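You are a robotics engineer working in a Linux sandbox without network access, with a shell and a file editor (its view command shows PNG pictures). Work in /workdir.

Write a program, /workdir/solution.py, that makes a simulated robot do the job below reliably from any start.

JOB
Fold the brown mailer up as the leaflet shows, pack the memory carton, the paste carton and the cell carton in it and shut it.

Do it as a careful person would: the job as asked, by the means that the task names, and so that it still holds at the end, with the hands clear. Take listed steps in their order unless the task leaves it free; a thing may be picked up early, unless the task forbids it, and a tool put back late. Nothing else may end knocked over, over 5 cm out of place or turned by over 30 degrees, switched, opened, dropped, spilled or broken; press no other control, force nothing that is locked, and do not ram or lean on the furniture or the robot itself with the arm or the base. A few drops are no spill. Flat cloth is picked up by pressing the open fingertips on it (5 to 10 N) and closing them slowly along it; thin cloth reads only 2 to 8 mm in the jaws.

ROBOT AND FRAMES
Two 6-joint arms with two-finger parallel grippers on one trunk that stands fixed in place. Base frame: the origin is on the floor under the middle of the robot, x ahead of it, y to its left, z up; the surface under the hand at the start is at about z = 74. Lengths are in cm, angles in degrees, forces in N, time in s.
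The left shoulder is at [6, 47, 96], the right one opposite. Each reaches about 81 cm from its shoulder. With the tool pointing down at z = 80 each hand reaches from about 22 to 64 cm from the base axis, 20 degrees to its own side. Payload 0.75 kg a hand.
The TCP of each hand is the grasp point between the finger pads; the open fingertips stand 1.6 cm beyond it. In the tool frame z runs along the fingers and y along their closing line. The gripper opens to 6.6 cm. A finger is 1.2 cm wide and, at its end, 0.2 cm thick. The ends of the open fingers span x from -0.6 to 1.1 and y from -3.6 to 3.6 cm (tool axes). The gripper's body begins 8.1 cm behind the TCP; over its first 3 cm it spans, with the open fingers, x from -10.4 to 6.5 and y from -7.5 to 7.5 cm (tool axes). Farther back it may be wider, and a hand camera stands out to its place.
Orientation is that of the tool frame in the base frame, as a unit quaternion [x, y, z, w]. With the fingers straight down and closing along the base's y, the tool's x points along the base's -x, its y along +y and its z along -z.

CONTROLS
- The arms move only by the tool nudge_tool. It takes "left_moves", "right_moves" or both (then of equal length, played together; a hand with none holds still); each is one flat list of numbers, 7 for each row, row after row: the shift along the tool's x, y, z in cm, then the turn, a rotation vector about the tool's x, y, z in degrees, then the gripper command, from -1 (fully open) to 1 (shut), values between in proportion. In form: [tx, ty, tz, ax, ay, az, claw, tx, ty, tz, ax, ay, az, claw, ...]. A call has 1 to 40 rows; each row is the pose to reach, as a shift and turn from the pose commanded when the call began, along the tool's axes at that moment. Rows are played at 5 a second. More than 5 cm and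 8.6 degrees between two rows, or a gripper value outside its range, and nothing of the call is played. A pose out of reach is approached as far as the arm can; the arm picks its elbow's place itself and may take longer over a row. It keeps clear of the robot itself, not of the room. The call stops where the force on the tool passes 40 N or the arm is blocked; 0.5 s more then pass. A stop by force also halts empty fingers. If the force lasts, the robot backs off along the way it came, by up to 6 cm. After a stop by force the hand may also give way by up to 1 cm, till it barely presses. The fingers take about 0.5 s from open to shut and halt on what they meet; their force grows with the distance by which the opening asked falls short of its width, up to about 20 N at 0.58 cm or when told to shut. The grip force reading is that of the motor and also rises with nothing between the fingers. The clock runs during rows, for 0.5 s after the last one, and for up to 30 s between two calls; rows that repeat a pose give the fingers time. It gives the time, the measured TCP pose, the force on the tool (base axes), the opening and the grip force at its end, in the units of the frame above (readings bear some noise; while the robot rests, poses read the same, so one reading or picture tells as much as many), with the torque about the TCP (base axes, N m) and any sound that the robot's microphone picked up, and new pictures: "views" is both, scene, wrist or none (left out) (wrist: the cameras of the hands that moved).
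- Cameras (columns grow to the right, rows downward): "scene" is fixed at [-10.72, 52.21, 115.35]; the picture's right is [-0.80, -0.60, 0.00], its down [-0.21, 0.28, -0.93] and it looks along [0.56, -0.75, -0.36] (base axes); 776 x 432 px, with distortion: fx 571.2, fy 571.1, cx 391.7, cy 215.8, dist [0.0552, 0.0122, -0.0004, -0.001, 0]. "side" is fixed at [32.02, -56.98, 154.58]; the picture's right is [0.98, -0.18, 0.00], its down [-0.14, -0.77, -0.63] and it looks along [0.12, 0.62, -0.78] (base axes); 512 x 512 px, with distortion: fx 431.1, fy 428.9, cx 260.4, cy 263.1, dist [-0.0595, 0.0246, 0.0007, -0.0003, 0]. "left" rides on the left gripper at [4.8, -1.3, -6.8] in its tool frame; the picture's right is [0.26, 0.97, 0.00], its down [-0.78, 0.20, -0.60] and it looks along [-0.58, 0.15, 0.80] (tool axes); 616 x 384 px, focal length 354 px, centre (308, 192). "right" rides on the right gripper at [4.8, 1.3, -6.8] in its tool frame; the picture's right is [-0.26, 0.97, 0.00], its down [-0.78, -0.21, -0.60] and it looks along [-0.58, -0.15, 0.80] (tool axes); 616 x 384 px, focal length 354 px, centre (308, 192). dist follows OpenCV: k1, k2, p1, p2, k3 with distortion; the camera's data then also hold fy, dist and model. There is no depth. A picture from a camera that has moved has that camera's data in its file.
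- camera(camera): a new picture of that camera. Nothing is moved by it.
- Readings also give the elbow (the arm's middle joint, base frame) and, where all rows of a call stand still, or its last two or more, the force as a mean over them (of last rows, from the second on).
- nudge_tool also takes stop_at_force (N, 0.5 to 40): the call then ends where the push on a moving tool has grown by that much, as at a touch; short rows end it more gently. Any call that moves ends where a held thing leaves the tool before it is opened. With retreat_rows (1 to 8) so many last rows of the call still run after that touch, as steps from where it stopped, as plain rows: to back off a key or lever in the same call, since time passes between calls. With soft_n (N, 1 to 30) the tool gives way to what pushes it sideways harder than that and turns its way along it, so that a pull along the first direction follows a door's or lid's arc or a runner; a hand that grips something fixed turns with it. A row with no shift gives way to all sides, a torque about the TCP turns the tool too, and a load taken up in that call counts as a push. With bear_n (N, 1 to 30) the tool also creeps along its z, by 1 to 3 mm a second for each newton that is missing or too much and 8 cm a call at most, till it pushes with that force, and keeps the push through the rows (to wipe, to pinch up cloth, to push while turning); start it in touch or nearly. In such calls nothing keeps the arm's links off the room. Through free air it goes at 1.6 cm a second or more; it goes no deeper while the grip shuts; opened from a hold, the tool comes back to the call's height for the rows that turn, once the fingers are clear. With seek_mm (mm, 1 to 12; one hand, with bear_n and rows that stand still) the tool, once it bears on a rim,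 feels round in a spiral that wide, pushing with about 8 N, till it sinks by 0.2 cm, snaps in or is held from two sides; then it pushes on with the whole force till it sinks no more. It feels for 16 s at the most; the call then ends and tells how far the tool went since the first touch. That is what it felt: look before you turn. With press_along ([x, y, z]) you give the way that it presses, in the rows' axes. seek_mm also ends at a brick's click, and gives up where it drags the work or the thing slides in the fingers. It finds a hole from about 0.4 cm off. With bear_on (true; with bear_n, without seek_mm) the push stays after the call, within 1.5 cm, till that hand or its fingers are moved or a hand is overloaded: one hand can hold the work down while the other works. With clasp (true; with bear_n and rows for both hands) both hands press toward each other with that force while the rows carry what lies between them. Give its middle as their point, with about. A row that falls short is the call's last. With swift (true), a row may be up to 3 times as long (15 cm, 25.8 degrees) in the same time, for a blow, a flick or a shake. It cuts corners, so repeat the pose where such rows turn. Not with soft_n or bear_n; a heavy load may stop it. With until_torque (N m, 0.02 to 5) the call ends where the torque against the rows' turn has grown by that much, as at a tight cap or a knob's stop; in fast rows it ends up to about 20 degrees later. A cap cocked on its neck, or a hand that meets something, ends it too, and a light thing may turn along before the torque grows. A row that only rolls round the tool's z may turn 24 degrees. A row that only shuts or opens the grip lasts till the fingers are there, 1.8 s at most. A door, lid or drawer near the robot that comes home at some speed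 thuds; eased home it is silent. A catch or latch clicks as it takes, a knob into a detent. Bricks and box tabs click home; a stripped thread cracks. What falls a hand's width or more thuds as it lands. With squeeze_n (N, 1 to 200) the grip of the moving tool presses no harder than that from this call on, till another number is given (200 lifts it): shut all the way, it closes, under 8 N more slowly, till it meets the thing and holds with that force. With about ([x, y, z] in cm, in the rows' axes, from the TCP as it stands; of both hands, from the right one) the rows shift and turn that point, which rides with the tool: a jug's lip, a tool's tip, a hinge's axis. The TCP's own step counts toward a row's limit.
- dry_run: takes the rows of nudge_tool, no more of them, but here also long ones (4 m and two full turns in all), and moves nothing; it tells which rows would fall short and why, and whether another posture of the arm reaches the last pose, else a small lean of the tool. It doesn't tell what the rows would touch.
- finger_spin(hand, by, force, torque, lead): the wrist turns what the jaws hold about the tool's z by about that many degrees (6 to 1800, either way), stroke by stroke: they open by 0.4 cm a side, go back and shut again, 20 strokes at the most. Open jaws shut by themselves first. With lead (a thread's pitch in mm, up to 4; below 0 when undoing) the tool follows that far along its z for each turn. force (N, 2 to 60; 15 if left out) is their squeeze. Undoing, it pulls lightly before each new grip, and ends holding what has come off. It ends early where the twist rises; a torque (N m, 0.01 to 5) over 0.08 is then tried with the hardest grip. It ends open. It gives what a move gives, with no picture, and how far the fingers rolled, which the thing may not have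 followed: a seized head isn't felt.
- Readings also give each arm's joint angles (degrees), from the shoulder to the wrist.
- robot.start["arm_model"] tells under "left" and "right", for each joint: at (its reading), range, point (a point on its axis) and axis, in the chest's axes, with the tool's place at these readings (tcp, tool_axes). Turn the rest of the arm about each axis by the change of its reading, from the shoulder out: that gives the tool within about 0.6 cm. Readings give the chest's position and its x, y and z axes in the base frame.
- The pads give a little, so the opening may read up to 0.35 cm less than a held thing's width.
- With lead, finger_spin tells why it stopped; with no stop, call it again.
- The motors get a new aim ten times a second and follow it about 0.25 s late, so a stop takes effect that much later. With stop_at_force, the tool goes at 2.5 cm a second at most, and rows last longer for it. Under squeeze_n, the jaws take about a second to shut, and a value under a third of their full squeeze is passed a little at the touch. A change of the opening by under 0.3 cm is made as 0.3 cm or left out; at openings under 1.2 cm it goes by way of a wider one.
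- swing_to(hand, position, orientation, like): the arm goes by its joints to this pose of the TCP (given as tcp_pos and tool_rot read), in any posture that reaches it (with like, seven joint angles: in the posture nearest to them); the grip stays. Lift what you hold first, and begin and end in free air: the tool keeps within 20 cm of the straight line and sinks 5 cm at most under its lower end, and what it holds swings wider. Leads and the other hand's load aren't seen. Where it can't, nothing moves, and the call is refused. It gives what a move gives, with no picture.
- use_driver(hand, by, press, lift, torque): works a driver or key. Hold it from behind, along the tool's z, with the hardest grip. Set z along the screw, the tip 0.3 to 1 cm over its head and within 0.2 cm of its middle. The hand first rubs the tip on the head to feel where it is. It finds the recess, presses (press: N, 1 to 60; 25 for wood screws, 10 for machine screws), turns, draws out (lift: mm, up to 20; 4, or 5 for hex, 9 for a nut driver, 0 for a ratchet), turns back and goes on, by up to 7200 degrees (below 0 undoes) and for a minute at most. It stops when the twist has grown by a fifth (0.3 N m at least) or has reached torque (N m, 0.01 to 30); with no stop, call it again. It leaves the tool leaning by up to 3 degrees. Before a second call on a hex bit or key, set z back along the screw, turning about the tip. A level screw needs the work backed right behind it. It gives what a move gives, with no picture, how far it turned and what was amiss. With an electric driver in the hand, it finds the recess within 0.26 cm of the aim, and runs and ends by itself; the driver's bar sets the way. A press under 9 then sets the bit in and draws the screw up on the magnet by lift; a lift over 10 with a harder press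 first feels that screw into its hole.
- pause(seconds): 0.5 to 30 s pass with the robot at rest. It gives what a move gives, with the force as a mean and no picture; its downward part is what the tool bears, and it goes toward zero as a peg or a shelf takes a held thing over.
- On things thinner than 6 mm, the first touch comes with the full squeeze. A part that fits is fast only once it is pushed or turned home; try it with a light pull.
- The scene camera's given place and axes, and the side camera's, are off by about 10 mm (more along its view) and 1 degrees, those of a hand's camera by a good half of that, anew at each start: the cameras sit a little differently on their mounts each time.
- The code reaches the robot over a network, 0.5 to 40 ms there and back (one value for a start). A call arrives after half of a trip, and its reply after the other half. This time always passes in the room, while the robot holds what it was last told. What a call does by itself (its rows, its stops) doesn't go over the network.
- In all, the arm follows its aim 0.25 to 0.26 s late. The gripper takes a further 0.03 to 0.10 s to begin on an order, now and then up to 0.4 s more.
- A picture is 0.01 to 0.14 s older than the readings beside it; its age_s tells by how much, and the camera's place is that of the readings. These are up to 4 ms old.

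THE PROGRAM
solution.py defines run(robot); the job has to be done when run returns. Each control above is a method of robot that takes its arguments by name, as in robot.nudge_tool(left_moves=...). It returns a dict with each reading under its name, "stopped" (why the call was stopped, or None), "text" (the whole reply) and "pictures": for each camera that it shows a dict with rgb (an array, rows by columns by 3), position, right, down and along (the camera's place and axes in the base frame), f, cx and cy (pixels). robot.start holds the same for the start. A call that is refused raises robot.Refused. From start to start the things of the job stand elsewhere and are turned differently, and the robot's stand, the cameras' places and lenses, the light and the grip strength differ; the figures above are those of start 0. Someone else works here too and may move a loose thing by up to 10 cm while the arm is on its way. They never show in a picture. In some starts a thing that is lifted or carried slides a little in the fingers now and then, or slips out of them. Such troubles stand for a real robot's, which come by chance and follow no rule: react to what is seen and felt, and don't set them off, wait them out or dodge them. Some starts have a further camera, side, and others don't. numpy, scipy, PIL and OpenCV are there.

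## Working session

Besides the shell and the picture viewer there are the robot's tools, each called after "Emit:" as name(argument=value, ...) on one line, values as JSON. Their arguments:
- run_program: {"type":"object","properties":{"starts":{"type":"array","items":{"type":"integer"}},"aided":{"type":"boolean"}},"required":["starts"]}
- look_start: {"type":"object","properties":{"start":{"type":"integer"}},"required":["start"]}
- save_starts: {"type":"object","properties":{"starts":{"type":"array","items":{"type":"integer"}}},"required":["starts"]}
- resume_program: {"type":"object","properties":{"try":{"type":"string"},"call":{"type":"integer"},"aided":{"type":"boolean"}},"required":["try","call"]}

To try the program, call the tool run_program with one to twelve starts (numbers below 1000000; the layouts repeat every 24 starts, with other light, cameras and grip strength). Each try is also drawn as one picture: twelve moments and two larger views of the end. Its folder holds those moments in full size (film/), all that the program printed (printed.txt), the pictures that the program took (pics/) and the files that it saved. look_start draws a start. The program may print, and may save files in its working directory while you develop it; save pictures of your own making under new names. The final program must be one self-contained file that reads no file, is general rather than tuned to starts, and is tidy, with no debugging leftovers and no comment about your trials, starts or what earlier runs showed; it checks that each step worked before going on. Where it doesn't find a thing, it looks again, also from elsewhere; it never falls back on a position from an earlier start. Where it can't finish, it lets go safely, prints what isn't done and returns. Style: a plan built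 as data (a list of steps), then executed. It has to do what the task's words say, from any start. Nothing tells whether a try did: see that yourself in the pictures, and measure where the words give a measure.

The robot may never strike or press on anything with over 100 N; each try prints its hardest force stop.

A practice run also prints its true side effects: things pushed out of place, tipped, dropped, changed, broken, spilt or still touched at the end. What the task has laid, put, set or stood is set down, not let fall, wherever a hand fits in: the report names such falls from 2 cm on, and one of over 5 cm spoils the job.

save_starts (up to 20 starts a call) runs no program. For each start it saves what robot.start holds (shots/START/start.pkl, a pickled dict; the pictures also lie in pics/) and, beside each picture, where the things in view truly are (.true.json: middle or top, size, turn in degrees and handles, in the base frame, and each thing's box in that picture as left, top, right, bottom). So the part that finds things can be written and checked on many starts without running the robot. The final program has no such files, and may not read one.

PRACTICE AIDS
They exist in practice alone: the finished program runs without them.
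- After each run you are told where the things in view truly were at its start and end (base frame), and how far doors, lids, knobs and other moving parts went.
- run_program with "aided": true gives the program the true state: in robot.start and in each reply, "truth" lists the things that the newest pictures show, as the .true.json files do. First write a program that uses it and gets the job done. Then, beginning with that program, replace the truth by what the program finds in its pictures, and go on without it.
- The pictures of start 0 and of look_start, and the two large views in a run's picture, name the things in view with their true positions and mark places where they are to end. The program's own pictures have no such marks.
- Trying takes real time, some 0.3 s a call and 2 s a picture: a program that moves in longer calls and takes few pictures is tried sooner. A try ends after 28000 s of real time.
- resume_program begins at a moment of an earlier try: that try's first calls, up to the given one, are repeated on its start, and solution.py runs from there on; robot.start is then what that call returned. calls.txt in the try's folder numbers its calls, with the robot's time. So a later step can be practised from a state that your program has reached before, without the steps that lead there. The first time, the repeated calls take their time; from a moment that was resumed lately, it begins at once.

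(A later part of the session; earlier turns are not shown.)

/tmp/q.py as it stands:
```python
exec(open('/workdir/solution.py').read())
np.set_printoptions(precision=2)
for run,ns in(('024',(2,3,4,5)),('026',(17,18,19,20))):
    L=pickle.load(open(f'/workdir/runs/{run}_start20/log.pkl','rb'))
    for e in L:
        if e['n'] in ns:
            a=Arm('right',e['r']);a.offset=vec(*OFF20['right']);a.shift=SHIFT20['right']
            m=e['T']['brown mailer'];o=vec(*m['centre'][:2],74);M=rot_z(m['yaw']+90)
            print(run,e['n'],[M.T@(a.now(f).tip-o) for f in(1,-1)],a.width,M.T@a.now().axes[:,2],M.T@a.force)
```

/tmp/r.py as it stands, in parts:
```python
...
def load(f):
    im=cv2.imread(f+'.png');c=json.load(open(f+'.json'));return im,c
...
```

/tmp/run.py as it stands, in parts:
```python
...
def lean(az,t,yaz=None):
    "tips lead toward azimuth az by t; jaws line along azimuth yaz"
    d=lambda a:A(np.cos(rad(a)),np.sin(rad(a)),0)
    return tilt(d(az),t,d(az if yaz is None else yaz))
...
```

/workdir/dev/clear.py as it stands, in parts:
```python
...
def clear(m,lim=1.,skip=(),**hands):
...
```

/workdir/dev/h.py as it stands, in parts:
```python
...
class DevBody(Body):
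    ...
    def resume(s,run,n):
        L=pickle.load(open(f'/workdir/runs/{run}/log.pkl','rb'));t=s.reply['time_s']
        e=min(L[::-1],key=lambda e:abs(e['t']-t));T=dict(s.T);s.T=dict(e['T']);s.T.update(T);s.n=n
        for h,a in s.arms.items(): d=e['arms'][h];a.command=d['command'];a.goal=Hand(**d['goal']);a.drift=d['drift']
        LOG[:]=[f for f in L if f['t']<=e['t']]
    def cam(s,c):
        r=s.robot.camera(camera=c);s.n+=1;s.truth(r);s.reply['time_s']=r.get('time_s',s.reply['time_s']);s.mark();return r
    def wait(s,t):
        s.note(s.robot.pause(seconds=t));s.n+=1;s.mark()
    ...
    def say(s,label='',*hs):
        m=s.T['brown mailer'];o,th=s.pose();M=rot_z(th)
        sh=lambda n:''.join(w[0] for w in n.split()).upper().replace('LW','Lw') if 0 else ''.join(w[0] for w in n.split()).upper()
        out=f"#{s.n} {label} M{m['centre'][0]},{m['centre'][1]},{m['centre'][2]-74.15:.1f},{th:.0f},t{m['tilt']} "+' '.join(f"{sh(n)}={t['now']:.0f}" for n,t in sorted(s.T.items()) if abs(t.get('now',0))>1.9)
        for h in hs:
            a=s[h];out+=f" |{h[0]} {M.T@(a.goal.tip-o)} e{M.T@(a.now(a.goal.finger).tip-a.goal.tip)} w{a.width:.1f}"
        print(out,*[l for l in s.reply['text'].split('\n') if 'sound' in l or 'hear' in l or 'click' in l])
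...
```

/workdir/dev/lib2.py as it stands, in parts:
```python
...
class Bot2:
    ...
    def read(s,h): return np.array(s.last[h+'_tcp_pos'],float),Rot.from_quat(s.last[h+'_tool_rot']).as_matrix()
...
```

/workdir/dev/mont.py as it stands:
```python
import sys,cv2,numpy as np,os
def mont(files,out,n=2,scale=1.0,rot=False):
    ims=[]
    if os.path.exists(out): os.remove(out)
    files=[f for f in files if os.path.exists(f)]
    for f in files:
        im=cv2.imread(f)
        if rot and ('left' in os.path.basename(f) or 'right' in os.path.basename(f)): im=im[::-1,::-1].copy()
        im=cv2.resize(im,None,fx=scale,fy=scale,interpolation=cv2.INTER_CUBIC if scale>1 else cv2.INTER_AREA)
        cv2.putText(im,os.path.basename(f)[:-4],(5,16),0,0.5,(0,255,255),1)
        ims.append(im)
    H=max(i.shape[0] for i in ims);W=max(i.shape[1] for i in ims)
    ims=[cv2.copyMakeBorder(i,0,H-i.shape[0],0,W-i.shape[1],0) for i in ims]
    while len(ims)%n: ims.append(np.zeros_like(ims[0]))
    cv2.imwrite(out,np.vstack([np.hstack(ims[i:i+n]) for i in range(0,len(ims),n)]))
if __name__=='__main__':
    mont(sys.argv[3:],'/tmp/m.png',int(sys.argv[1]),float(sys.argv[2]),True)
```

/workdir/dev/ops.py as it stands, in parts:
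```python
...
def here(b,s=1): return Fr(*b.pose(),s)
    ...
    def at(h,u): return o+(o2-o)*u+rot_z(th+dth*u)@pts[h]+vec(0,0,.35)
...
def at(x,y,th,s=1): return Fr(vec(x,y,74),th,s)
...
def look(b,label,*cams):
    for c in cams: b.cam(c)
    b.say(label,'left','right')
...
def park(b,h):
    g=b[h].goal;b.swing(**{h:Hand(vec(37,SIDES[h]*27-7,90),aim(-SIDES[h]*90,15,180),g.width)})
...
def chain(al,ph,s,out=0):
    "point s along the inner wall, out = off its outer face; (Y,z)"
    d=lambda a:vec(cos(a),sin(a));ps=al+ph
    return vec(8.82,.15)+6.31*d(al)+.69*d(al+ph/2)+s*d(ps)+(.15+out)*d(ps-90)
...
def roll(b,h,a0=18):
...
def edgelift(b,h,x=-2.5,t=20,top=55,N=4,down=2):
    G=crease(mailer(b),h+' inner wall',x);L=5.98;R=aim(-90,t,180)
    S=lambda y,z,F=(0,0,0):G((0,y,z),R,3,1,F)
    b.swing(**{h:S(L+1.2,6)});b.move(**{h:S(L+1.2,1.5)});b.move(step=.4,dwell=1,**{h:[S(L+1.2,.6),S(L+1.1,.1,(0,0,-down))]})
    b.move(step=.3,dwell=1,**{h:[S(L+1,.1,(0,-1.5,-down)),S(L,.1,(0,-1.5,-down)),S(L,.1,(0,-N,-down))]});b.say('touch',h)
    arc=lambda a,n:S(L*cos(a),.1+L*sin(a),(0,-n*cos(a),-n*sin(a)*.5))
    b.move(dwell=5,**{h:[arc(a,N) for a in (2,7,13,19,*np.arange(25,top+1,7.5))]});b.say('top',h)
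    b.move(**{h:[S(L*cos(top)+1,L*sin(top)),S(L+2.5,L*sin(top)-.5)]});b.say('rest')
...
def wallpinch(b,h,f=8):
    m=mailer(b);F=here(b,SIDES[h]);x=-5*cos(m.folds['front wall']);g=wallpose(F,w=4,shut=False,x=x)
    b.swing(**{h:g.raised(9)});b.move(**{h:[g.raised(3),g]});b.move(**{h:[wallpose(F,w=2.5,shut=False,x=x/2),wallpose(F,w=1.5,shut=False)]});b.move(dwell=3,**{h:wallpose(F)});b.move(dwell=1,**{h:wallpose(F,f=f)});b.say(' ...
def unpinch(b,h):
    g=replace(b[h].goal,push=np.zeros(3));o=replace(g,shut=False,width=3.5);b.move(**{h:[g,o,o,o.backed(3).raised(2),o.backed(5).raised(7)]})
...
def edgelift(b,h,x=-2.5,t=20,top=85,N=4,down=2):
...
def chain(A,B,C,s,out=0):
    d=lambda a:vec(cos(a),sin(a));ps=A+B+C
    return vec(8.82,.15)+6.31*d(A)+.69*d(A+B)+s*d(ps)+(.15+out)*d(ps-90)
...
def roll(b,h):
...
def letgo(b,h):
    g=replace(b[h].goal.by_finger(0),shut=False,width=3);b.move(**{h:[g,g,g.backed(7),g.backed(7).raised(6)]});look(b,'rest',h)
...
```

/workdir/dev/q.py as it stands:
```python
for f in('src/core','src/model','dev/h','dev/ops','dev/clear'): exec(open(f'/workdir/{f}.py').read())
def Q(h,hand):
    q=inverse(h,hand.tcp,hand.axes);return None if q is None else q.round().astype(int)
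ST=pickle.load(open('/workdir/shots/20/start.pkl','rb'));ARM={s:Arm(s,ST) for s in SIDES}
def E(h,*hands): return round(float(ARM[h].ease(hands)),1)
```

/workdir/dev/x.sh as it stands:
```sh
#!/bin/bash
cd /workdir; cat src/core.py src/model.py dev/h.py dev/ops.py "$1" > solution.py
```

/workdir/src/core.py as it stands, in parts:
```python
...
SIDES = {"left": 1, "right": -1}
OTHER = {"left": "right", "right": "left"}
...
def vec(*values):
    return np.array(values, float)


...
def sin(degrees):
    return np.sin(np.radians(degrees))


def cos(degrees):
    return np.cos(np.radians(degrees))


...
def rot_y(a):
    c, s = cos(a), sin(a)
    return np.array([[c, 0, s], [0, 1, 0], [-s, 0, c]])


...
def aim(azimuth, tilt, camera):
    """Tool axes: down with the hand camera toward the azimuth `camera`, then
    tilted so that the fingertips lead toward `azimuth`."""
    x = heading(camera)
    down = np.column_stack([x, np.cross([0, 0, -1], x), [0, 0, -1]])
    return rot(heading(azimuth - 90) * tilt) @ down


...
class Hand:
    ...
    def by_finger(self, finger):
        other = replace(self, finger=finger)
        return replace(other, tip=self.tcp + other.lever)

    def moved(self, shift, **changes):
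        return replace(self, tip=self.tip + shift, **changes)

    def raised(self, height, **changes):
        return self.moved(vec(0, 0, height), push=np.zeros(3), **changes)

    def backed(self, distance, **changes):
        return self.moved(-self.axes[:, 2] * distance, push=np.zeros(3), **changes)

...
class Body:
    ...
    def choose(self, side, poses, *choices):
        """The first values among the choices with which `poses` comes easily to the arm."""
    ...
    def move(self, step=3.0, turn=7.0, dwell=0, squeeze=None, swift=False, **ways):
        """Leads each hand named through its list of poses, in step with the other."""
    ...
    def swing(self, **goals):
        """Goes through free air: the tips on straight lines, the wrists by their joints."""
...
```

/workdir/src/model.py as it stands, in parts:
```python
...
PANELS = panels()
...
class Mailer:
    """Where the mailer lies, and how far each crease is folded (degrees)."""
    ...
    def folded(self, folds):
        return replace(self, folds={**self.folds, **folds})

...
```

```bash
cd /workdir; P=runs/054_start20/pics; python3 dev/mont.py 2 1 $P/164_right.png $P/166_right.png $P/170_left.png $P/173_right.png; python3 -c "
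import pickle
L=pickle.load(open('runs/054_start20/log.pkl','rb'));print([e['r']['text'] for e in L if e['n']==136][0]);print([e['r'].keys() for e in L if e['n']==136][0])"
```

```text
time_s: 276.4
left_tcp_pos: [37.05, -6.66, 79.08]
left_tool_rot: [0.717, 0.618, -0.207, 0.248]
left_wrist_force: [-0.4, 0.2, 15.2]
left_mean force: [0.15, 0.27, 15.14]
left_wrist_torque: [0.0, 0.08, 0.14]
left_grip_width: 0.24
left_gripper_force: 21.1
left_joint angles: [53.4, 48.9, 0.0, 74.1, 42.1, 32.1, -76.6]
left_elbow: [21.79, 25.7, 111.2]
right_tcp_pos: [41.42, -17.73, 77.19]
right_tool_rot: [-0.014, 0.981, 0.027, 0.19]
right_wrist_force: [1.4, 1.9, -5.6]
right_mean force: [0.26, -0.23, -4.97]
right_wrist_torque: [-0.2, 0.03, -0.14]
right_grip_width: 0.84
right_gripper_force: 20.9
right_joint angles: [45.1, 30.8, 0.0, 109.4, -31.7, 25.0, 70.6]
right_elbow: [20.4, -32.49, 118.71]
right joints allow a turn about the tool's z of: [100.0, -240.0]
chest position: [0.0, 0.01, 96.0]
chest axes: [[1.0, 0.0, 0.0001], [0.0, 1.0, 0.0], [-0.0001, 0.0, 1.0]]
dict_keys(['stopped', 'text', 'time_s', 'left_tcp_pos', 'left_tool_rot', 'left_wrist_force', 'left_mean force', 'left_wrist_torque', 'left_grip_width', 'left_gripper_force', 'left_joint angles', 'left_elbow', 'right_tcp_pos', 'right_tool_rot', 'right_wrist_force', 'right_mean force', 'right_wrist_torque', 'right_grip_width', 'right_gripper_force', 'right_joint angles', 'right_elbow', "right joints allow a turn about the tool's z of", 'chest position', 'chest axes'])
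```

View /tmp/m.png

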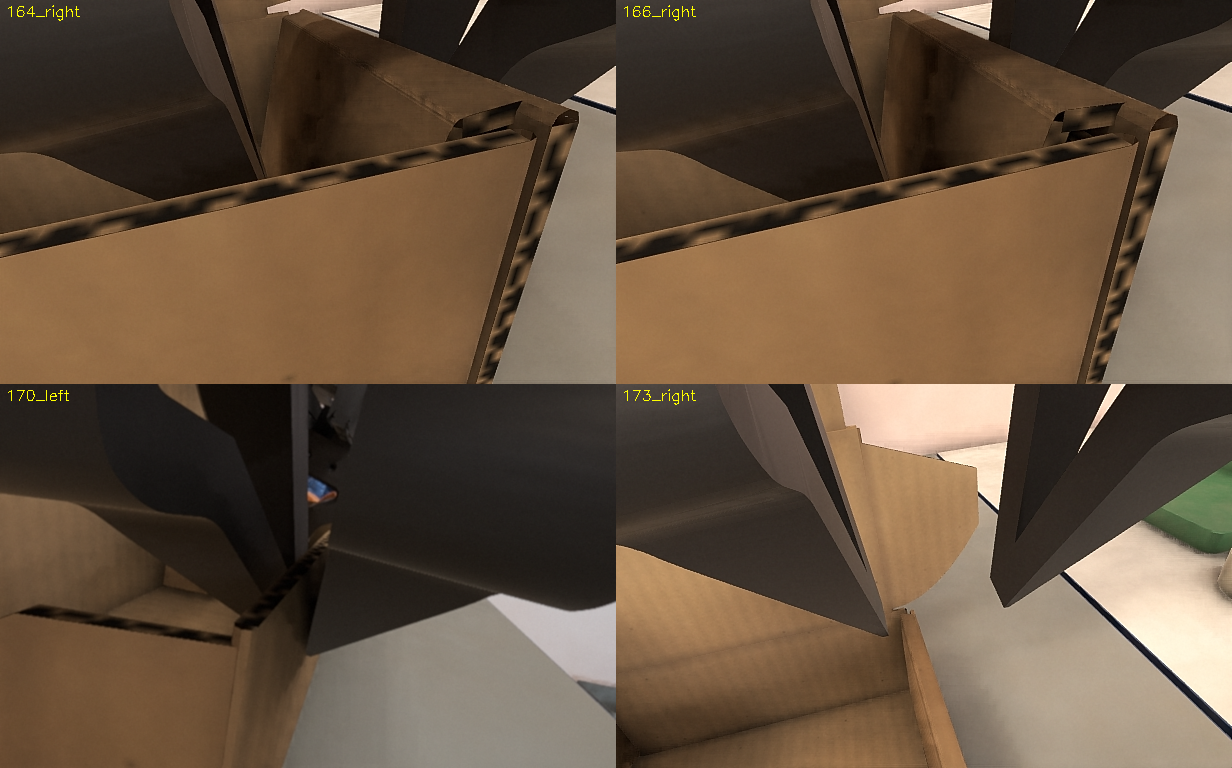

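```bash
cd /workdir
cat >> dev/ops.py <<'E'
def toppress(b,h,f=(8,16,24),x=0):
    F=here(b,SIDES[h]);R=rot_y(-21)@aim(-90,0,180);S=lambda z,f=0:F((x,8.5,z),R,push=(0,0,-f))
    b.move(**{h:[S(12),S(8)]})
    for k in f: b.move(step=.4,dwell=3,**{h:[S(6.7,k)]});look(b,f'top {k}',h)
    b.move(**{h:[S(7.5),S(12)]});look(b,'off',h)
E
cat > /tmp/j.py <<'E'
def job(b):
    b.resume('054_start20',136)
    g=b['right'].goal
    for f in(10,20): b.move(dwell=3,right=replace(g,push=vec(0,0,-f)).moved(vec(0,0,.4)));look(b,f'pinch push {f}','right')
    b.move(right=g.moved(vec(0,0,.5)));letgo(b,'right');toppress(b,'right')
E
dev/x.sh /tmp/j.py; python3 dev/fake2.py 20 054_start20 136 2>&1 | grep -v '^#' | tail
```

```text
FAKE ARMS 2.4 mount rail 5
FAKE ARMS 2.4 mount rail 3
FAKE ARMS 2.4 mount rail 1
FAKE ARMS 2.1 mount rail 5
```

Emit:
resume_program(try="054_start20", call=136, aided=true)

```text
start 20: the program ran to its end; ended at 291 s after 16 calls; force stops 0; side effects: wj mailer front is still touched; picture: runs/055_start20/film.png
truly, at the start (base frame, cm): brown mailer middle [34.5, -7.5, 74.1], turned -103.0 degrees; memory carton middle [42.7, 19.2, 74.8], turned -171.0 degrees; brown mailer inside top [34.9, -7.6, 74.3], turned -103.0 degrees; paste carton middle [67.5, 13.2, 74.9], turned 131.0 degrees; cell carton middle [48.7, 9.3, 74.8], turned 88.0 degrees; brown mailer back wall middle [42.6, -9.3, 74.1], turned to -0.0 degrees (shut 90.0, open 0.0); brown mailer front wall middle [26.5, -5.7, 74.1], turned to 0.0 degrees (shut 90.0, open 0.0); brown mailer right outer wall middle [31.9, -19.3, 74.1], turned to -0.0 degrees (shut 90.0, open 0.0); brown mailer right back ear middle [40.1, -19.8, 74.1], turned to 0.0 degrees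 (shut 90.0, open 0.0); brown mailer right front ear middle [24.2, -16.3, 74.1], turned to -0.0 degrees (shut 90.0, open 0.0); brown mailer right wall top middle [31.2, -22.7, 74.1], turned to -0.0 degrees (shut 90.0, open 0.0); brown mailer left outer wall middle [37.1, 4.2, 74.1], turned to -0.0 degrees (shut 90.0, open 0.0); brown mailer left back ear middle [44.8, 1.2, 74.1], turned to 0.0 degrees (shut 90.0, open 0.0); brown mailer left front ear middle [28.9, 4.7, 74.1], turned to -0.0 degrees (shut 90.0, open 0.0); brown mailer lid middle [50.6, -11.1, 74.1], turned to -0.0 degrees (shut 90.0, open 0.0); brown mailer right inner wall middle [30.4, -26.0, 74.1], turned to -0.0 degrees (shut 90.0, open 0.0)
truly, at the end (base frame, cm): brown mailer middle [42.9, -10.0, 74.2], turned -91.0 degrees; memory carton middle [42.7, 19.2, 74.8], turned -171.0 degrees; paste carton middle [67.5, 13.2, 74.9], turned 131.0 degrees; cell carton middle [50.0, 9.0, 74.8], turned 91.0 degrees; brown mailer front wall middle [37.7, -10.0, 77.3], turned to 88.3 degrees (shut 90.0, open 0.0); brown mailer left front ear middle [40.1, -1.4, 77.2], turned to 86.4 degrees (shut 90.0, open 0.0); brown mailer right lid wing middle [48.4, -20.1, 85.4], turned to 0.5 degrees (shut 90.0, open 0.0); brown mailer right wall top middle [42.8, -18.5, 80.4], turned to 94.8 degrees (shut 90.0, open 0.0); brown mailer left back ear middle [46.2, -0.8, 77.2], turned to 71.2 degrees (shut 90.0, open 0.0); brown mailer right outer wall middle [42.8, -18.9, 77.3], turned to 89.6 degrees (shut 90.0, open 0.0); brown mailer right inner wall middle [42.8, -18.2, 77.3], turned to 84.5 degrees (shut 90.0, open 0.0); brown mailer right front ear middle [39.8, -18.5, 77.2], turned to 89.4 degrees (shut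 90.0, open 0.0); brown mailer lid middle [48.5, -10.1, 85.4], turned to -0.9 degrees (shut 90.0, open 0.0); brown mailer right back ear middle [45.8, -18.6, 77.2], turned to 89.4 degrees (shut 90.0, open 0.0); brown mailer left outer wall middle [43.1, 2.0, 74.2], turned to 0.4 degrees (shut 90.0, open 0.0); brown mailer back wall middle [48.2, -10.1, 77.3], turned to 88.1 degrees (shut 90.0, open 0.0)
truly, parts that move: brown mailer back wall turns from 90 (shut) to 0 (open) degrees: -0 at the start, -0 to 92.7 on the way, 88.1 at the end; brown mailer front wall turns from 90 (shut) to 0 (open) degrees: 0 at the start, 0 to 91.2 on the way, 88.3 at the end; brown mailer right outer wall turns from 90 (shut) to 0 (open) degrees: -0 at the start, -0 to 90.4 on the way, 89.6 at the end; brown mailer right back ear turns from 90 (shut) to 0 (open) degrees: 0 at the start, -2.9 to 143.2 on the way, 89.4 at the end; brown mailer right front ear turns from 90 (shut) to 0 (open) degrees: -0 at the start, -0 to 90.1 on the way, 89.4 at the end; brown mailer right wall top turns from 90 (shut) to 0 (open) degrees: -0 at the start, -0 to 97.4 on the way, 94.8 at the end; brown mailer left outer wall turns from 90 (shut) to 0 (open) degrees: -0 at the start, -0 to 0.5 on the way, 0.4 at the end; brown mailer left back ear turns from 90 (shut) to 0 (open) degrees: 0 at the start, 0 to 71.3 on the way, 71.2 at the end
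#138 pinch push 10 M42.9,-10.0,-0.1,-1,t0 BW=86 FW=87 LBE=71 LFE=86 RBE=90 RFE=90 RIW=109 ROW=90 RWT=71 |l [-5.5  2.4  4.2] e[ 0.2  0.5 -0.2] w0.2 |r [-0.6 -8.   1.6] e[-0.2 -0.1 -0.3] w0.8
#140 pinch push 20 M42.8,-10.1,-0.1,-1,t0 BW=86 FW=88 LBE=71 LFE=86 RBE=90 RFE=90 RIW=108 ROW=90 RWT=72 |l [-5.4  2.5  4.2] e[ 0.1  0.4 -0.2] w0.2 |r [-0.5 -7.9  1.6] e[-0.4 -0.1 -0.4] w0.8
#143 rest M43.0,-10.0,0.0,-1,t0 BW=86 FW=87 LBE=71 LFE=86 RBE=90 RFE=90 RIW=104 ROW=90 RWT=75 |l [-5.6  2.4  4.2] e[ 0.2  0.5 -0.3] w0.2 |r [-3.2 -8.5 14.2] e[-0.2  0.   0. ] w3.0
#146 top 8 M42.9,-10.0,-0.1,-1,t0 BW=86 FW=88 LBE=71 LFE=86 RBE=90 RFE=90 RIW=90 ROW=90 RWT=89 |l [-5.5  2.4  4.2] e[ 0.2  0.5 -0.2] w0.2 |r [ 0.1 -8.5  6.7] e[-0.5  0.1  0.1] w0.0 heard: click
#148 top 16 M42.9,-10.0,-0.1,-1,t0 BW=86 FW=88 LBE=71 LFE=86 RBE=89 RFE=89 RIW=85 ROW=90 RWT=94 |l [-5.5  2.4  4.2] e[ 0.2  0.5 -0.2] w0.2 |r [ 0.1 -8.5  6.7] e[-0.5 -0.   0. ] w0.0
#150 top 24 M42.9,-10.0,-0.1,-1,t0 BW=86 FW=88 LBE=71 LFE=86 RBE=89 RFE=89 RIW=84 ROW=90 RWT=95 |l [-5.5  2.4  4.2] e[ 0.2  0.5 -0.2] w0.2 |r [ 0.1 -8.5  6.7] e[-0.5 -0.  -0. ] w0.0
#152 off M42.9,-10.0,0.0,-1,t0 BW=86 FW=88 LBE=71 LFE=86 RBE=89 RFE=89 RIW=84 ROW=90 RWT=95 |l [-5.5  2.4  4.2] e[ 0.3  0.5 -0.2] w0.2 |r [ 0.1 -8.5 12. ] e[-0.1 -0.1 -0. ] w0.0
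```

```bash
cd /workdir
cat >> dev/ops.py <<'E'
def rollpose(F,A,B,C,x=-.7,lean=21,f=2.5,w=None,shut=False,out=0):
    ps=A+B+C;t=np.interp(ps,[55,120,200,250],[45,32,14,0]);s=np.interp(ps,[55,140,200,235,270],[3.2,3.2,4,4.2,3.8])
    R=rot_y(-lean*np.interp(ps,[55,150],[0,1]))@aim(-90,t,180)
    p=chain(A,B,C,s,.26*max(sin(ps),0)+out)
    if w is None: w=np.interp(ps,[125,170,195,225,270],[0,6,6,4.4,1.2])
    return F((x,p[0],max(p[1],.3)),R,w,-1,f*vec(0,-sin(ps),cos(ps)),shut)
def seat(b,h,f=16):
    g=b[h].goal;b.move(dwell=3,squeeze=7,**{h:g});b.move(dwell=3,step=.3,**{h:g.moved(vec(0,0,-1.2),push=vec(0,0,-f))});b.say('slid',h);b.cam(h);b.say('')
    o=replace(b[h].goal.by_finger(0),shut=False,width=3,push=np.zeros(3));b.move(squeeze=200,**{h:[o,o,o.backed(7),o.backed(7).raised(4)]});b.cam(h);b.say('let go')
E
cat > /tmp/j.py <<'E'
def job(b):
    b.resume('055_start20',152)
    park(b,'right');unpinch(b,'left');park(b,'left');b.cam('left');wallpinch(b,'right');edgelift(b,'left',top=74);roll(b,'left');seat(b,'left');toppress(b,'left',(10,))
    park(b,'left');unpinch(b,'right');park(b,'right');look(b,'end','left','right','scene')
E
dev/x.sh /tmp/j.py; python3 dev/fake2.py 20 055_start20 152 2>&1 | grep -v '^#' | tail
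```

```text
(no output)
```

Emit:
resume_program(try="055_start20", call=152, aided=true)

```text
start 20: the program ran to its end; ended at 350 s after 46 calls; force stops 0; side effects: none; picture: runs/056_start20/film.png
truly, at the start (base frame, cm): brown mailer middle [34.5, -7.5, 74.1], turned -103.0 degrees; memory carton middle [42.7, 19.2, 74.8], turned -171.0 degrees; brown mailer inside top [34.9, -7.6, 74.3], turned -103.0 degrees; paste carton middle [67.5, 13.2, 74.9], turned 131.0 degrees; cell carton middle [48.7, 9.3, 74.8], turned 88.0 degrees; brown mailer back wall middle [42.6, -9.3, 74.1], turned to -0.0 degrees (shut 90.0, open 0.0); brown mailer front wall middle [26.5, -5.7, 74.1], turned to 0.0 degrees (shut 90.0, open 0.0); brown mailer right outer wall middle [31.9, -19.3, 74.1], turned to -0.0 degrees (shut 90.0, open 0.0); brown mailer right back ear middle [40.1, -19.8, 74.1], turned to 0.0 degrees (shut 90.0, open 0.0); brown mailer right front ear middle [24.2, -16.3, 74.1], turned to -0.0 degrees (shut 90.0, open 0.0); brown mailer right wall top middle [31.2, -22.7, 74.1], turned to -0.0 degrees (shut 90.0, open 0.0); brown mailer left outer wall middle [37.1, 4.2, 74.1], turned to -0.0 degrees (shut 90.0, open 0.0); brown mailer left back ear middle [44.8, 1.2, 74.1], turned to 0.0 degrees (shut 90.0, open 0.0); brown mailer left front ear middle [28.9, 4.7, 74.1], turned to -0.0 degrees (shut 90.0, open 0.0); brown mailer lid middle [50.6, -11.1, 74.1], turned to -0.0 degrees (shut 90.0, open 0.0); brown mailer right inner wall middle [30.4, -26.0, 74.1], turned to -0.0 degrees (shut 90.0, open 0.0)
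truly, at the end (base frame, cm): brown mailer middle [42.7, -10.0, 74.1], turned -90.0 degrees; memory carton middle [42.7, 19.2, 74.8], turned -171.0 degrees; brown mailer inside top [43.1, -10.0, 74.3], turned -90.0 degrees; paste carton middle [67.5, 13.2, 74.9], turned 131.0 degrees; cell carton middle [50.0, 9.0, 74.8], turned 91.0 degrees; brown mailer right lid wing middle [48.2, -20.0, 85.4], turned to 0.5 degrees (shut 90.0, open 0.0); brown mailer right wall top middle [42.7, -18.5, 80.4], turned to 94.4 degrees (shut 90.0, open 0.0); brown mailer right outer wall middle [42.7, -18.9, 77.3], turned to 89.6 degrees (shut 90.0, open 0.0); brown mailer left wall top middle [42.6, 3.1, 79.1], turned to 52.5 degrees (shut 90.0, open 0.0); brown mailer right inner wall middle [42.7, -18.2, 77.3], turned to 84.9 degrees (shut 90.0, open 0.0); brown mailer left inner wall middle [42.6, 0.5, 81.3], turned to 43.8 degrees (shut 90.0, open 0.0); brown mailer left lid wing middle [48.1, 0.0, 85.4], turned to 0.0 degrees (shut 90.0, open 0.0); brown mailer left outer wall middle [42.6, 1.0, 76.5], turned to 46.9 degrees (shut 90.0, open 0.0); brown mailer left front ear middle [39.7, -1.4, 77.2], turned to 86.5 degrees (shut 90.0, open 0.0); washing basket middle [39.7, -55.0, 75.7], turned -92.0 degrees; brown mailer tuck flap middle [48.5, -10.0, 93.2], turned to 0.2 degrees (shut 90.0, open 0.0)
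truly, parts that move: brown mailer back wall turns from 90 (shut) to 0 (open) degrees: -0 at the start, -0 to 88.5 on the way, 88.5 at the end; brown mailer front wall turns from 90 (shut) to 0 (open) degrees: 0 at the start, 0 to 89.2 on the way, 89.1 at the end; brown mailer right outer wall turns from 90 (shut) to 0 (open) degrees: -0 at the start, -0 to 90.4 on the way, 89.6 at the end; brown mailer right back ear turns from 90 (shut) to 0 (open) degrees: 0 at the start, 0 to 89.4 on the way, 89.4 at the end; brown mailer right front ear turns from 90 (shut) to 0 (open) degrees: -0 at the start, -0 to 90.1 on the way, 89.4 at the end; brown mailer right wall top turns from 90 (shut) to 0 (open) degrees: -0 at the start, -0 to 94.8 on the way, 94.4 at the end; brown mailer left outer wall turns from 90 (shut) to 0 (open) degrees: -0 at the start, -0 to 90.4 on the way, 46.9 at the end; brown mailer left back ear turns from 90 (shut) to 0 (open) degrees: 0 at the start, 0 to 90 on the way, 84.4 at the end
42.8,-10.3,0.1,-1,t2 BW=88 FW=89 LBE=71 LFE=86 RBE=89 RFE=89 RIW=85 ROW=90 RWT=95 |r [-5.2 -3.   4.2] e[-0.2  0.1  0. ] w0.2
#167 top M42.7,-10.5,0.0,-1,t0 BW=88 FW=89 LBE=86 LFE=87 LIW=7 LOW=65 LWT=12 RBE=89 RFE=89 RIW=85 ROW=90 RWT=95 |l [-2.4 12.3 11.4] e[-0.4 -0.1 -0.3] w3.0 |r [-5.1 -2.8  4.2] e[-0.1 -0.1  0. ] w0.2
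#170 rest M42.7,-10.5,0.0,-1,t0 BW=88 FW=89 LBE=86 LFE=86 LOW=28 LWT=4 RBE=89 RFE=89 RIW=85 ROW=90 RWT=95 |l [-2.4 23.3  9.9] e[-0.  -0.1 -0.3] w3.0 |r [-5.1 -2.8  4.2] e[-0.1 -0.1  0. ] w0.2
#174 up M42.7,-10.5,0.0,-1,t0 BW=88 FW=89 LBE=90 LFE=90 LIW=8 LOW=90 LWT=14 RBE=89 RFE=89 RIW=85 ROW=90 RWT=95 |l [-0.7  7.7 10.2] e[-0.1 -0.2 -0.1] w0.0 |r [-5.1 -2.8  4.2] e[-0.1 -0.1  0. ] w0.2
#176 level M42.7,-10.5,-0.1,-1,t0 BW=88 FW=89 LBE=89 LFE=89 LIW=15 LOW=87 LWT=94 RBE=89 RFE=89 RIW=85 ROW=90 RWT=95 |l [-0.7  4.2  6.1] e[-0.1  0.3 -0.4] w6.0 |r [-5.1 -2.8  4.2] e[-0.1 -0.1  0. ] w0.2
#178 225 M42.7,-10.5,-0.1,-1,t0 BW=88 FW=89 LBE=89 LFE=89 LIW=47 LOW=89 LWT=98 RBE=89 RFE=89 RIW=85 ROW=90 RWT=95 |l [-0.7  5.   3.6] e[ 0.4  0.5 -0.3] w4.3 |r [-5.1 -2.8  4.2] e[-0.1 -0.1  0. ] w0.2
#180 265 M42.5,-10.3,0.0,0,t0 BW=88 FW=89 LBE=89 LFE=89 LIW=67 LOW=89 LWT=95 RBE=89 RFE=89 RIW=85 ROW=90 RWT=95 |l [-0.4  7.5  2.6] e[ 0.1 -0.6  0.2] w2.1 |r [-5.  -2.9  4.2] e[-0.2  0.   0. ] w0.2
#182 squeezed M42.5,-10.3,-0.1,0,t0 BW=88 FW=89 LBE=89 LFE=89 LIW=74 LOW=89 LWT=90 RBE=89 RFE=89 RIW=85 ROW=90 RWT=95 |l [-0.4  7.8  2.7] e[ 0.1 -0.8  0.2] w2.0 |r [-5.  -2.9  4.2] e[-0.2  0.   0. ] w0.2
#184 slid M42.5,-10.2,-0.1,1,t0 BW=88 FW=89 LBE=89 LFE=89 LIW=77 LOW=89 LWT=88 RBE=89 RFE=89 RIW=85 ROW=90 RWT=95 |l [-0.2  7.7  1.5] e[-0.8 -1.2 -0.4] w2.4
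#185  M42.5,-10.2,-0.1,1,t0 BW=88 FW=89 LBE=89 LFE=89 LIW=77 LOW=89 LWT=88 L=-3 RBE=89 RFE=89 RIW=85 ROW=90 RWT=95
#187 let go M42.4,-10.1,0.0,1,t0 BW=88 FW=89 LBE=85 LFE=86 LIW=44 LOW=49 LWT=53 RBE=89 RFE=89 RIW=85 ROW=90 RWT=94
#190 top 10 M42.4,-10.2,-0.1,1,t0 BW=88 FW=89 LBE=85 LFE=86 LIW=54 LOW=47 LWT=66 RBE=89 RFE=89 RIW=85 ROW=90 RWT=94 |l [0.  8.6 6.7] e[-0.1  0.1 -0. ] w0.0 |r [-4.9 -2.9  4.2] e[-0.3  0.   0. ] w0.2
#192 off M42.4,-10.2,-0.1,1,t0 BW=88 FW=89 LBE=84 LFE=86 LIW=44 LOW=47 LWT=53 RBE=89 RFE=89 RIW=85 ROW=90 RWT=94 |l [ 0.   8.6 12. ] e[ 0.1  0.2 -0.8] w0.0 |r [-4.9 -2.9  4.2] e[-0.3  0.   0. ] w0.2
#198 end M42.7,-10.0,-0.1,0,t0 BW=88 FW=89 LBE=84 LFE=86 LIW=44 LOW=47 LWT=52 RBE=89 RFE=89 RIW=85 ROW=90 RWT=94 |l [-5.7 30.  16. ] e[-0. -0. -0.] w0.0 |r [ -5.7 -24.   16. ] e[-0.3  0.1  0. ] w3.5
```

```bash
cd /workdir; cat >> dev/ops.py <<'E'
def finish(b,h):
    F=here(b,SIDES[h]);lean=rot_y(-21);S=lambda y,z,t,w,f=0,shut=False:F((-.7,y,z),lean@aim(-90,t,180),w,-1,(0,f,0),shut)
    b.move(step=1,**{h:[S(5.4,2.7,0,4,2),S(6.3,2.1,-6,2.9,3)]});b.move(dwell=3,**{h:S(6.6,2.1,-6,2.4,3,True)});look(b,'jam',h)
    b.move(turn=3,dwell=3,**{h:[S(7.6,2.6,0,1.4,5,True),S(8,3,5,1,5,True)]});look(b,'lifted',h)
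    b.move(dwell=1,**{h:S(8,2.6,0,1,0,True)});look(b,'level',h)
E
cat > /tmp/j.py <<'E'
def job(b):
    b.resume('056_start20',177)
    finish(b,'left');seat(b,'left');toppress(b,'left',(10,))
    park(b,'left');unpinch(b,'right');park(b,'right');look(b,'end','left','right','scene')
E
dev/x.sh /tmp/j.py; python3 dev/fake2.py 20 056_start20 177 2>&1 | grep -v '^#' | tail
```

```text
FAKE ARMS 2.9 rail mount 1
```

Emit:
resume_program(try="056_start20", call=177, aided=true)

```text
start 20: the program ran to its end; ended at 353 s after 23 calls; force stops 0; side effects: none; picture: runs/057_start20/film.png
truly, at the start (base frame, cm): brown mailer middle [34.5, -7.5, 74.1], turned -103.0 degrees; memory carton middle [42.7, 19.2, 74.8], turned -171.0 degrees; brown mailer inside top [34.9, -7.6, 74.3], turned -103.0 degrees; paste carton middle [67.5, 13.2, 74.9], turned 131.0 degrees; cell carton middle [48.7, 9.3, 74.8], turned 88.0 degrees; brown mailer back wall middle [42.6, -9.3, 74.1], turned to -0.0 degrees (shut 90.0, open 0.0); brown mailer front wall middle [26.5, -5.7, 74.1], turned to 0.0 degrees (shut 90.0, open 0.0); brown mailer right outer wall middle [31.9, -19.3, 74.1], turned to -0.0 degrees (shut 90.0, open 0.0); brown mailer right back ear middle [40.1, -19.8, 74.1], turned to 0.0 degrees (shut 90.0, open 0.0); brown mailer right front ear middle [24.2, -16.3, 74.1], turned to -0.0 degrees (shut 90.0, open 0.0); brown mailer right wall top middle [31.2, -22.7, 74.1], turned to -0.0 degrees (shut 90.0, open 0.0); brown mailer left outer wall middle [37.1, 4.2, 74.1], turned to -0.0 degrees (shut 90.0, open 0.0); brown mailer left back ear middle [44.8, 1.2, 74.1], turned to 0.0 degrees (shut 90.0, open 0.0); brown mailer left front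 ear middle [28.9, 4.7, 74.1], turned to -0.0 degrees (shut 90.0, open 0.0); brown mailer lid middle [50.6, -11.1, 74.1], turned to -0.0 degrees (shut 90.0, open 0.0); brown mailer right inner wall middle [30.4, -26.0, 74.1], turned to -0.0 degrees (shut 90.0, open 0.0)
truly, at the end (base frame, cm): brown mailer middle [42.5, -10.2, 74.1], turned -90.0 degrees; memory carton middle [42.7, 19.2, 74.8], turned -171.0 degrees; brown mailer inside top [42.9, -10.2, 74.3], turned -90.0 degrees; paste carton middle [67.5, 13.2, 74.9], turned 131.0 degrees; cell carton middle [50.0, 9.0, 74.8], turned 91.0 degrees; brown mailer right lid wing middle [47.9, -20.1, 85.4], turned to 0.5 degrees (shut 90.0, open 0.0); brown mailer right wall top middle [42.6, -18.7, 80.4], turned to 94.1 degrees (shut 90.0, open 0.0); brown mailer right outer wall middle [42.6, -19.0, 77.3], turned to 89.6 degrees (shut 90.0, open 0.0); brown mailer right inner wall middle [42.6, -18.3, 77.3], turned to 85.3 degrees (shut 90.0, open 0.0); brown mailer left lid wing middle [47.9, -0.1, 85.4], turned to -0.6 degrees (shut 90.0, open 0.0); brown mailer left wall top middle [42.5, -1.6, 80.5], turned to 83.3 degrees (shut 90.0, open 0.0); brown mailer left outer wall middle [42.5, -1.3, 77.3], turned to 89.6 degrees (shut 90.0, open 0.0); brown mailer tuck flap middle [48.2, -10.1, 93.2], turned to 0.2 degrees (shut 90.0, open 0.0); washing basket middle [39.7, -55.0, 75.7], turned -92.0 degrees; brown mailer left inner wall middle [42.5, -2.0, 77.5], turned to 96.0 degrees (shut 90.0, open 0.0); brown mailer lid middle [47.9, -10.1, 85.4], turned to -1.0 degrees (shut 90.0, open 0.0)
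truly, parts that move: brown mailer back wall turns from 90 (shut) to 0 (open) degrees: -0 at the start, -0 to 89.2 on the way, 89.2 at the end; brown mailer front wall turns from 90 (shut) to 0 (open) degrees: 0 at the start, 0 to 89.2 on the way, 89.2 at the end; brown mailer right outer wall turns from 90 (shut) to 0 (open) degrees: -0 at the start, -0 to 89.6 on the way, 89.6 at the end; brown mailer right back ear turns from 90 (shut) to 0 (open) degrees: 0 at the start, 0 to 0 on the way, 0 at the end; brown mailer right front ear turns from 90 (shut) to 0 (open) degrees: -0 at the start, -0 to -0 on the way, -0 at the end; brown mailer right wall top turns from 90 (shut) to 0 (open) degrees: -0 at the start, -0 to 94.8 on the way, 94.1 at the end; brown mailer left outer wall turns from 90 (shut) to 0 (open) degrees: -0 at the start, -0 to 90.4 on the way, 89.6 at the end; brown mailer left back ear turns from 90 (shut) to 0 (open) degrees: 0 at the start, 0 to 90 on the way, 89.4 at the end
#180 jam M42.8,-10.6,-0.1,-1,t0 BW=88 FW=89 LBE=90 LFE=90 LIW=111 LOW=90 LWT=69 RBE=89 RFE=89 RIW=85 ROW=90 RWT=94 |l [-0.8  6.7  2.1] e[1.  1.3 0.5] w0.9 |r [-5.2 -2.7  4.2] e[-0.1 -0.2 -0. ] w0.2
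#182 lifted M42.4,-10.1,-0.1,1,t0 BW=88 FW=89 LBE=90 LFE=90 LIW=111 LOW=90 LWT=69 RBE=89 RFE=89 RIW=85 ROW=90 RWT=94 |l [-0.1  7.6  3. ] e[ 0.1  0.4 -0.3] w0.9 |r [-4.9 -3.   4.2] e[-0.4  0.1  0. ] w0.2
#184 level M42.4,-10.1,-0.1,1,t0 BW=88 FW=89 LBE=90 LFE=90 LIW=110 LOW=90 LWT=70 RBE=89 RFE=89 RIW=85 ROW=90 RWT=94 |l [-0.1  7.6  2.6] e[0.3 0.3 0. ] w0.8 |r [-4.9 -3.   4.2] e[-0.3  0.1 -0. ] w0.2
#186 slid M42.4,-10.1,-0.1,1,t0 BW=88 FW=89 LBE=89 LFE=90 LIW=96 LOW=90 LWT=84 RBE=89 RFE=89 RIW=85 ROW=90 RWT=94 |l [-0.1  7.6  1.4] e[-0.6  0.3 -0.9] w0.9 heard: click
#187  M42.4,-10.1,-0.1,1,t0 BW=88 FW=89 LBE=89 LFE=90 LIW=96 LOW=90 LWT=84 L=-6 RBE=89 RFE=89 RIW=85 ROW=90 RWT=94 heard: click
#189 let go M42.4,-10.1,0.0,1,t0 BW=89 FW=89 LBE=89 LFE=89 LIW=96 LOW=90 LWT=83 RBE=89 RFE=89 RIW=85 ROW=90 RWT=94
#192 top 10 M42.4,-10.1,-0.1,1,t0 BW=89 FW=89 LBE=90 LFE=90 LIW=96 LOW=90 LWT=83 L=-2 RBE=89 RFE=89 RIW=85 ROW=90 RWT=94 |l [-0.   8.5  6.7] e[-0.   0.   0.1] w0.0 |r [-4.9 -3.   4.2] e[-0.3  0.1 -0. ] w0.2
#194 off M42.4,-10.1,0.0,1,t0 BW=89 FW=89 LBE=89 LFE=89 LIW=96 LOW=90 LWT=83 RBE=89 RFE=89 RIW=85 ROW=90 RWT=94 |l [-0.   8.5 12. ] e[ 0.1  0.2 -0.8] w0.0 |r [-4.9 -3.   4.2] e[-0.3  0.1 -0. ] w0.2
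#200 end M42.5,-10.2,-0.1,0,t0 BW=89 FW=89 LBE=89 LFE=89 LIW=96 LOW=90 LWT=83 RBE=89 RFE=89 RIW=85 ROW=90 RWT=94 |l [-5.5 30.2 16. ] e[-0.1 -0.1 -0. ] w0.0 |r [ -5.5 -23.8  16. ] e[-0.2  0.2  0. ] w3.5
```

```bash
cd /workdir
cat >> dev/ops.py <<'E'
def lidpt(L,T,s,off=0):
    e=lambda a:vec(-sin(a),0,cos(a));n=lambda a:vec(cos(a),0,sin(a))
    return vec(5.15,0,6.45)+9.94*e(L)+s*e(L+T)+off*n(L+T)
def tuckpose(F,L,T,cam,s=2,w=.3,shut=True,f=0,slack=0,y=0): return F(lidpt(L,T,s)+vec(0,y,0),aim(0,L+T+slack,cam),w,push=(0,0,-f),shut=shut)
def tuckfold(b,h,top=104,back=-10):
    F=here(b,SIDES[h]);path=lambda cam:[tuckpose(F,back*T/top,T,cam,f=6,slack=min(T,6)) for T in np.linspace(0,top,14)]
    cam,=b.choose(h,path,(90,-90));S=lambda L,T,**k:tuckpose(F,L,T,cam,**k)
    b.swing(**{h:S(0,0,s=8,w=4,shut=False)});b.move(**{h:S(0,0,w=4,shut=False)});b.move(dwell=3,**{h:S(0,0)});b.move(**{h:path(cam)});b.wait(10);look(b,'tuck','scene',h)
    b.move(**{h:[S(back*(T-60)/44,T,f=6*(T-60)/44,slack=(T-60)/8) for T in(90,75,60)]});o=S(0,60,w=4,shut=False);b.move(**{h:[o,o,o.backed(7)]});look(b,'rest',h)
def toppose(F,z=0,f=0,t=50,x=-1): return F((x,8.25,6.95+z),aim(-90,t,90),6.6,push=(0,0,-f))
def tophold(b,h,f=16):
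    F=here(b,SIDES[h]);b.swing(**{h:toppose(F,4).backed(3)});b.move(**{h:toppose(F,1.5)});b.move(step=.4,dwell=1,**{h:[toppose(F,.4),toppose(F,0,f)]});b.say('tophold',h)
def wingpose(F,a,r=4.3,off=.55,f=0,t=75):
    az=-90+np.interp(a,[20,110],[0,20])
    return F((5.15-r*sin(a)+off*cos(a),7.71+r*cos(a)+.4*sin(a),11.6),aim(az,t,az+270),push=f*vec(-cos(a),-sin(a),0))
def wingfold(b,h,top=168):
    F=here(b,SIDES[h]);S=lambda a,**k:wingpose(F,a,**k)
    b.swing(**{h:S(0,r=9,off=2)});b.move(**{h:S(0,off=2)});b.move(step=1.3,**{h:[S(a,f=2.7) for a in np.linspace(0,top,13)]});b.wait(8);look(b,'wing','scene',h)
    b.move(step=1.5,**{h:[S(a) for a in(150,130,110,90,75)]+[S(75).backed(5)]});look(b,'rest',h)
def cornerpose(F,L,T,cam,s=3.8,lam=None,gap=0,f=0,y=0):
    lam=min(L,35) if lam is None else lam;B=lidpt(L,T,s,.15);n=vec(cos(L),0,sin(L));w=(.15-(B-lidpt(L,T,0))@n)/cos(L-lam)+gap
    R=aim(0,lam,cam);return F(B+vec(0,y,0),R,w,-int(np.sign(R[0,1])),f*-n)
def lidpose(F,L,cam,lam,w=6,u=8,f=0,z=0,y=0):
    R=aim(0,lam,cam);n=vec(cos(L),0,sin(L));return F(lidpt(L,0,u-9.94,.15)+vec(0,y,z),R,w,int(np.sign(R[0,1])),f*-n)
def shut(b,h,T0=60):
    F=here(b,SIDES[h]);o=OTHER[h]
    path=lambda cam:[cornerpose(F,0,T,cam,gap=.5) for T in np.linspace(T0,118,5)]+[cornerpose(F,L,118,cam,f=1.5) for L in(10,20,30,40,48,55)]+[cornerpose(F,65,113,cam,s=3,f=1.5)]
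    cam,=b.choose(h,path,(90,-90));P=path(cam)
    b.swing(**{h:P[0].raised(6)});b.move(step=1.2,**{h:[P[0].raised(1)]+P[:5]});look(b,'corner','scene',h)
    b.move(step=1.5,**{h:P[5:7]});look(b,'20','scene');b.move(step=1.5,**{h:P[7:9]});look(b,'40','scene');b.move(step=1.5,**{h:P[9:]});look(b,'65','scene',h)
    b.move(step=1.2,**{h:[lidpose(F,66,cam,35,u=7.7,f=2),lidpose(F,78,cam,25,f=3),lidpose(F,90,cam,15,f=4),lidpose(F,91,cam,15,f=9)]},dwell=5);b.say('pressed',h);look(b,'shut','scene');b.wait(10)
    b.move(**{h:[lidpose(F,90,cam,15,z=z) for z in(0,1,6)]});look(b,'off','scene',h)
E
cat > /tmp/t.py <<'E'
exec(open('dev/q.py').read())
box={'back wall':90,'front wall':90}
for s in SIDES: box.update({f'{s} {n}':90 for n in('front ear','back ear','outer wall','wall top','inner wall')})
m=Mailer(42.5,-10.2,0,box);FR=at(42.5,-10.2,0,-1);FL=at(42.5,-10.2,0)
for cam in(90,-90):
  for L,T in((0,0),(-5,52),(-10,104)):
    h=tuckpose(FR,L,T,cam,slack=6);print('tuck',cam,T,Q('right',h),E('right',h),clear(m.folded({'lid':L,'tuck':T}),1.2,PANELS,right=h))
m=m.folded({'tuck':60})
for s,F,G in(('right',FR,FL),('left',FL,FR)):
  l=toppose(G);print(Q(OTHER[s],l),E(OTHER[s],l))
  for a in(0,90,168):
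    h=wingpose(F,a);print('wing',a,Q(s,h),E(s,h),clear(m.folded({s+' wing':a}),1.2,PANELS,**{s:h,OTHER[s]:l}))
m=m.folded({'left wing':92,'right wing':92});l=toppose(FL)
for cam in(90,-90):
  for L,T in((0,60),(0,118),(30,118),(55,118)):
    h=cornerpose(FR,L,T,cam);print('shut',cam,L,T,round(h.width,1),Q('right',h),E('right',h),clear(m.folded({'lid':L,'tuck':T}),1.2,PANELS,right=h,left=l))
  h=lidpose(FR,90,cam,15);print(Q('right',h),clear(m.folded({'lid':90,'tuck':90}),1.2,PANELS,right=h,left=l))
E
python3 /tmp/t.py
```

```text
tuck 90 0 [ 43  41  51  -4  84 -46] 1.0 rfin-/tuck:-0.4 rfin+/tuck:0.3
tuck 90 52 [ 57  26  95 -67  47  11] 1.0 rfin-/tuck:-0.4 rfin+/tuck:0.3
tuck 90 104 [  62   48  100 -120   84   62] 1.0 rfin-/tuck:-0.4 rrail/FW:0.2 rfin+/tuck:0.3
tuck -90 0 [ 43  40  53  -4  83 133] 1.0 rfin+/tuck:-0.4 rfin-/tuck:0.3
tuck -90 52 [  57   25   97  -67   46 -168] 0.1 rfin+/tuck:-0.4 rfin-/tuck:0.3
tuck -90 104 [  61   47  101 -120   84 -117] 1.0 rfin+/tuck:-0.4 rrail/FW:0.2 rfin-/tuck:0.3
[  43   43   86   73   36 -104] 1.0
wing 0 [  5  41 101  85  75 -50] 1.0 lfin+/left wing:0.1
wing 90 [ 15  31 124 112  64 -67] 1.0 lfin+/left wing:0.1
wing 168 [ 22  34 118 122  58 -65] 1.0 lfin+/left wing:0.1
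[  19   29  115   76   48 -132] 1.0
wing 0 [ 30  49  83  99  58 -40] 1.0 rfin-/right wing:0.1
wing 90 [ 42  42 100 132  44 -61] 0.8 rfin-/right wing:0.1
wing 168 [ 45  47  87 137  36 -59] 0.7 rfin-/right wing:0.1
shut 90 0 60 3.4 [ 43  42  48   0  90 -47] 1.0 
shut 90 0 118 3.6 [ 43  43  54   0  83 -47] 1.0 lmount/rmount:2.4
shut 90 30 118 3.6 [ 56  27  93 -34  48 -14] 1.0 lmount/rmount:0.7
shut 90 55 118 3.8 [ 59  28  99 -47  43   2] 1.0 
[ 56  31  95 -17  46 -23] 
shut -90 0 60 3.4 [ 42  41  50   0  89 132] 1.0 
shut -90 0 118 3.6 [ 42  42  56   0  82 132] 1.0 
shut -90 30 118 3.6 [ 55  26  94 -34  47 166] 0.2 
shut -90 55 118 3.8 [  59   28  101  -47   42 -178] -0.2 
[ 55  31  96 -17  46 157] 
```

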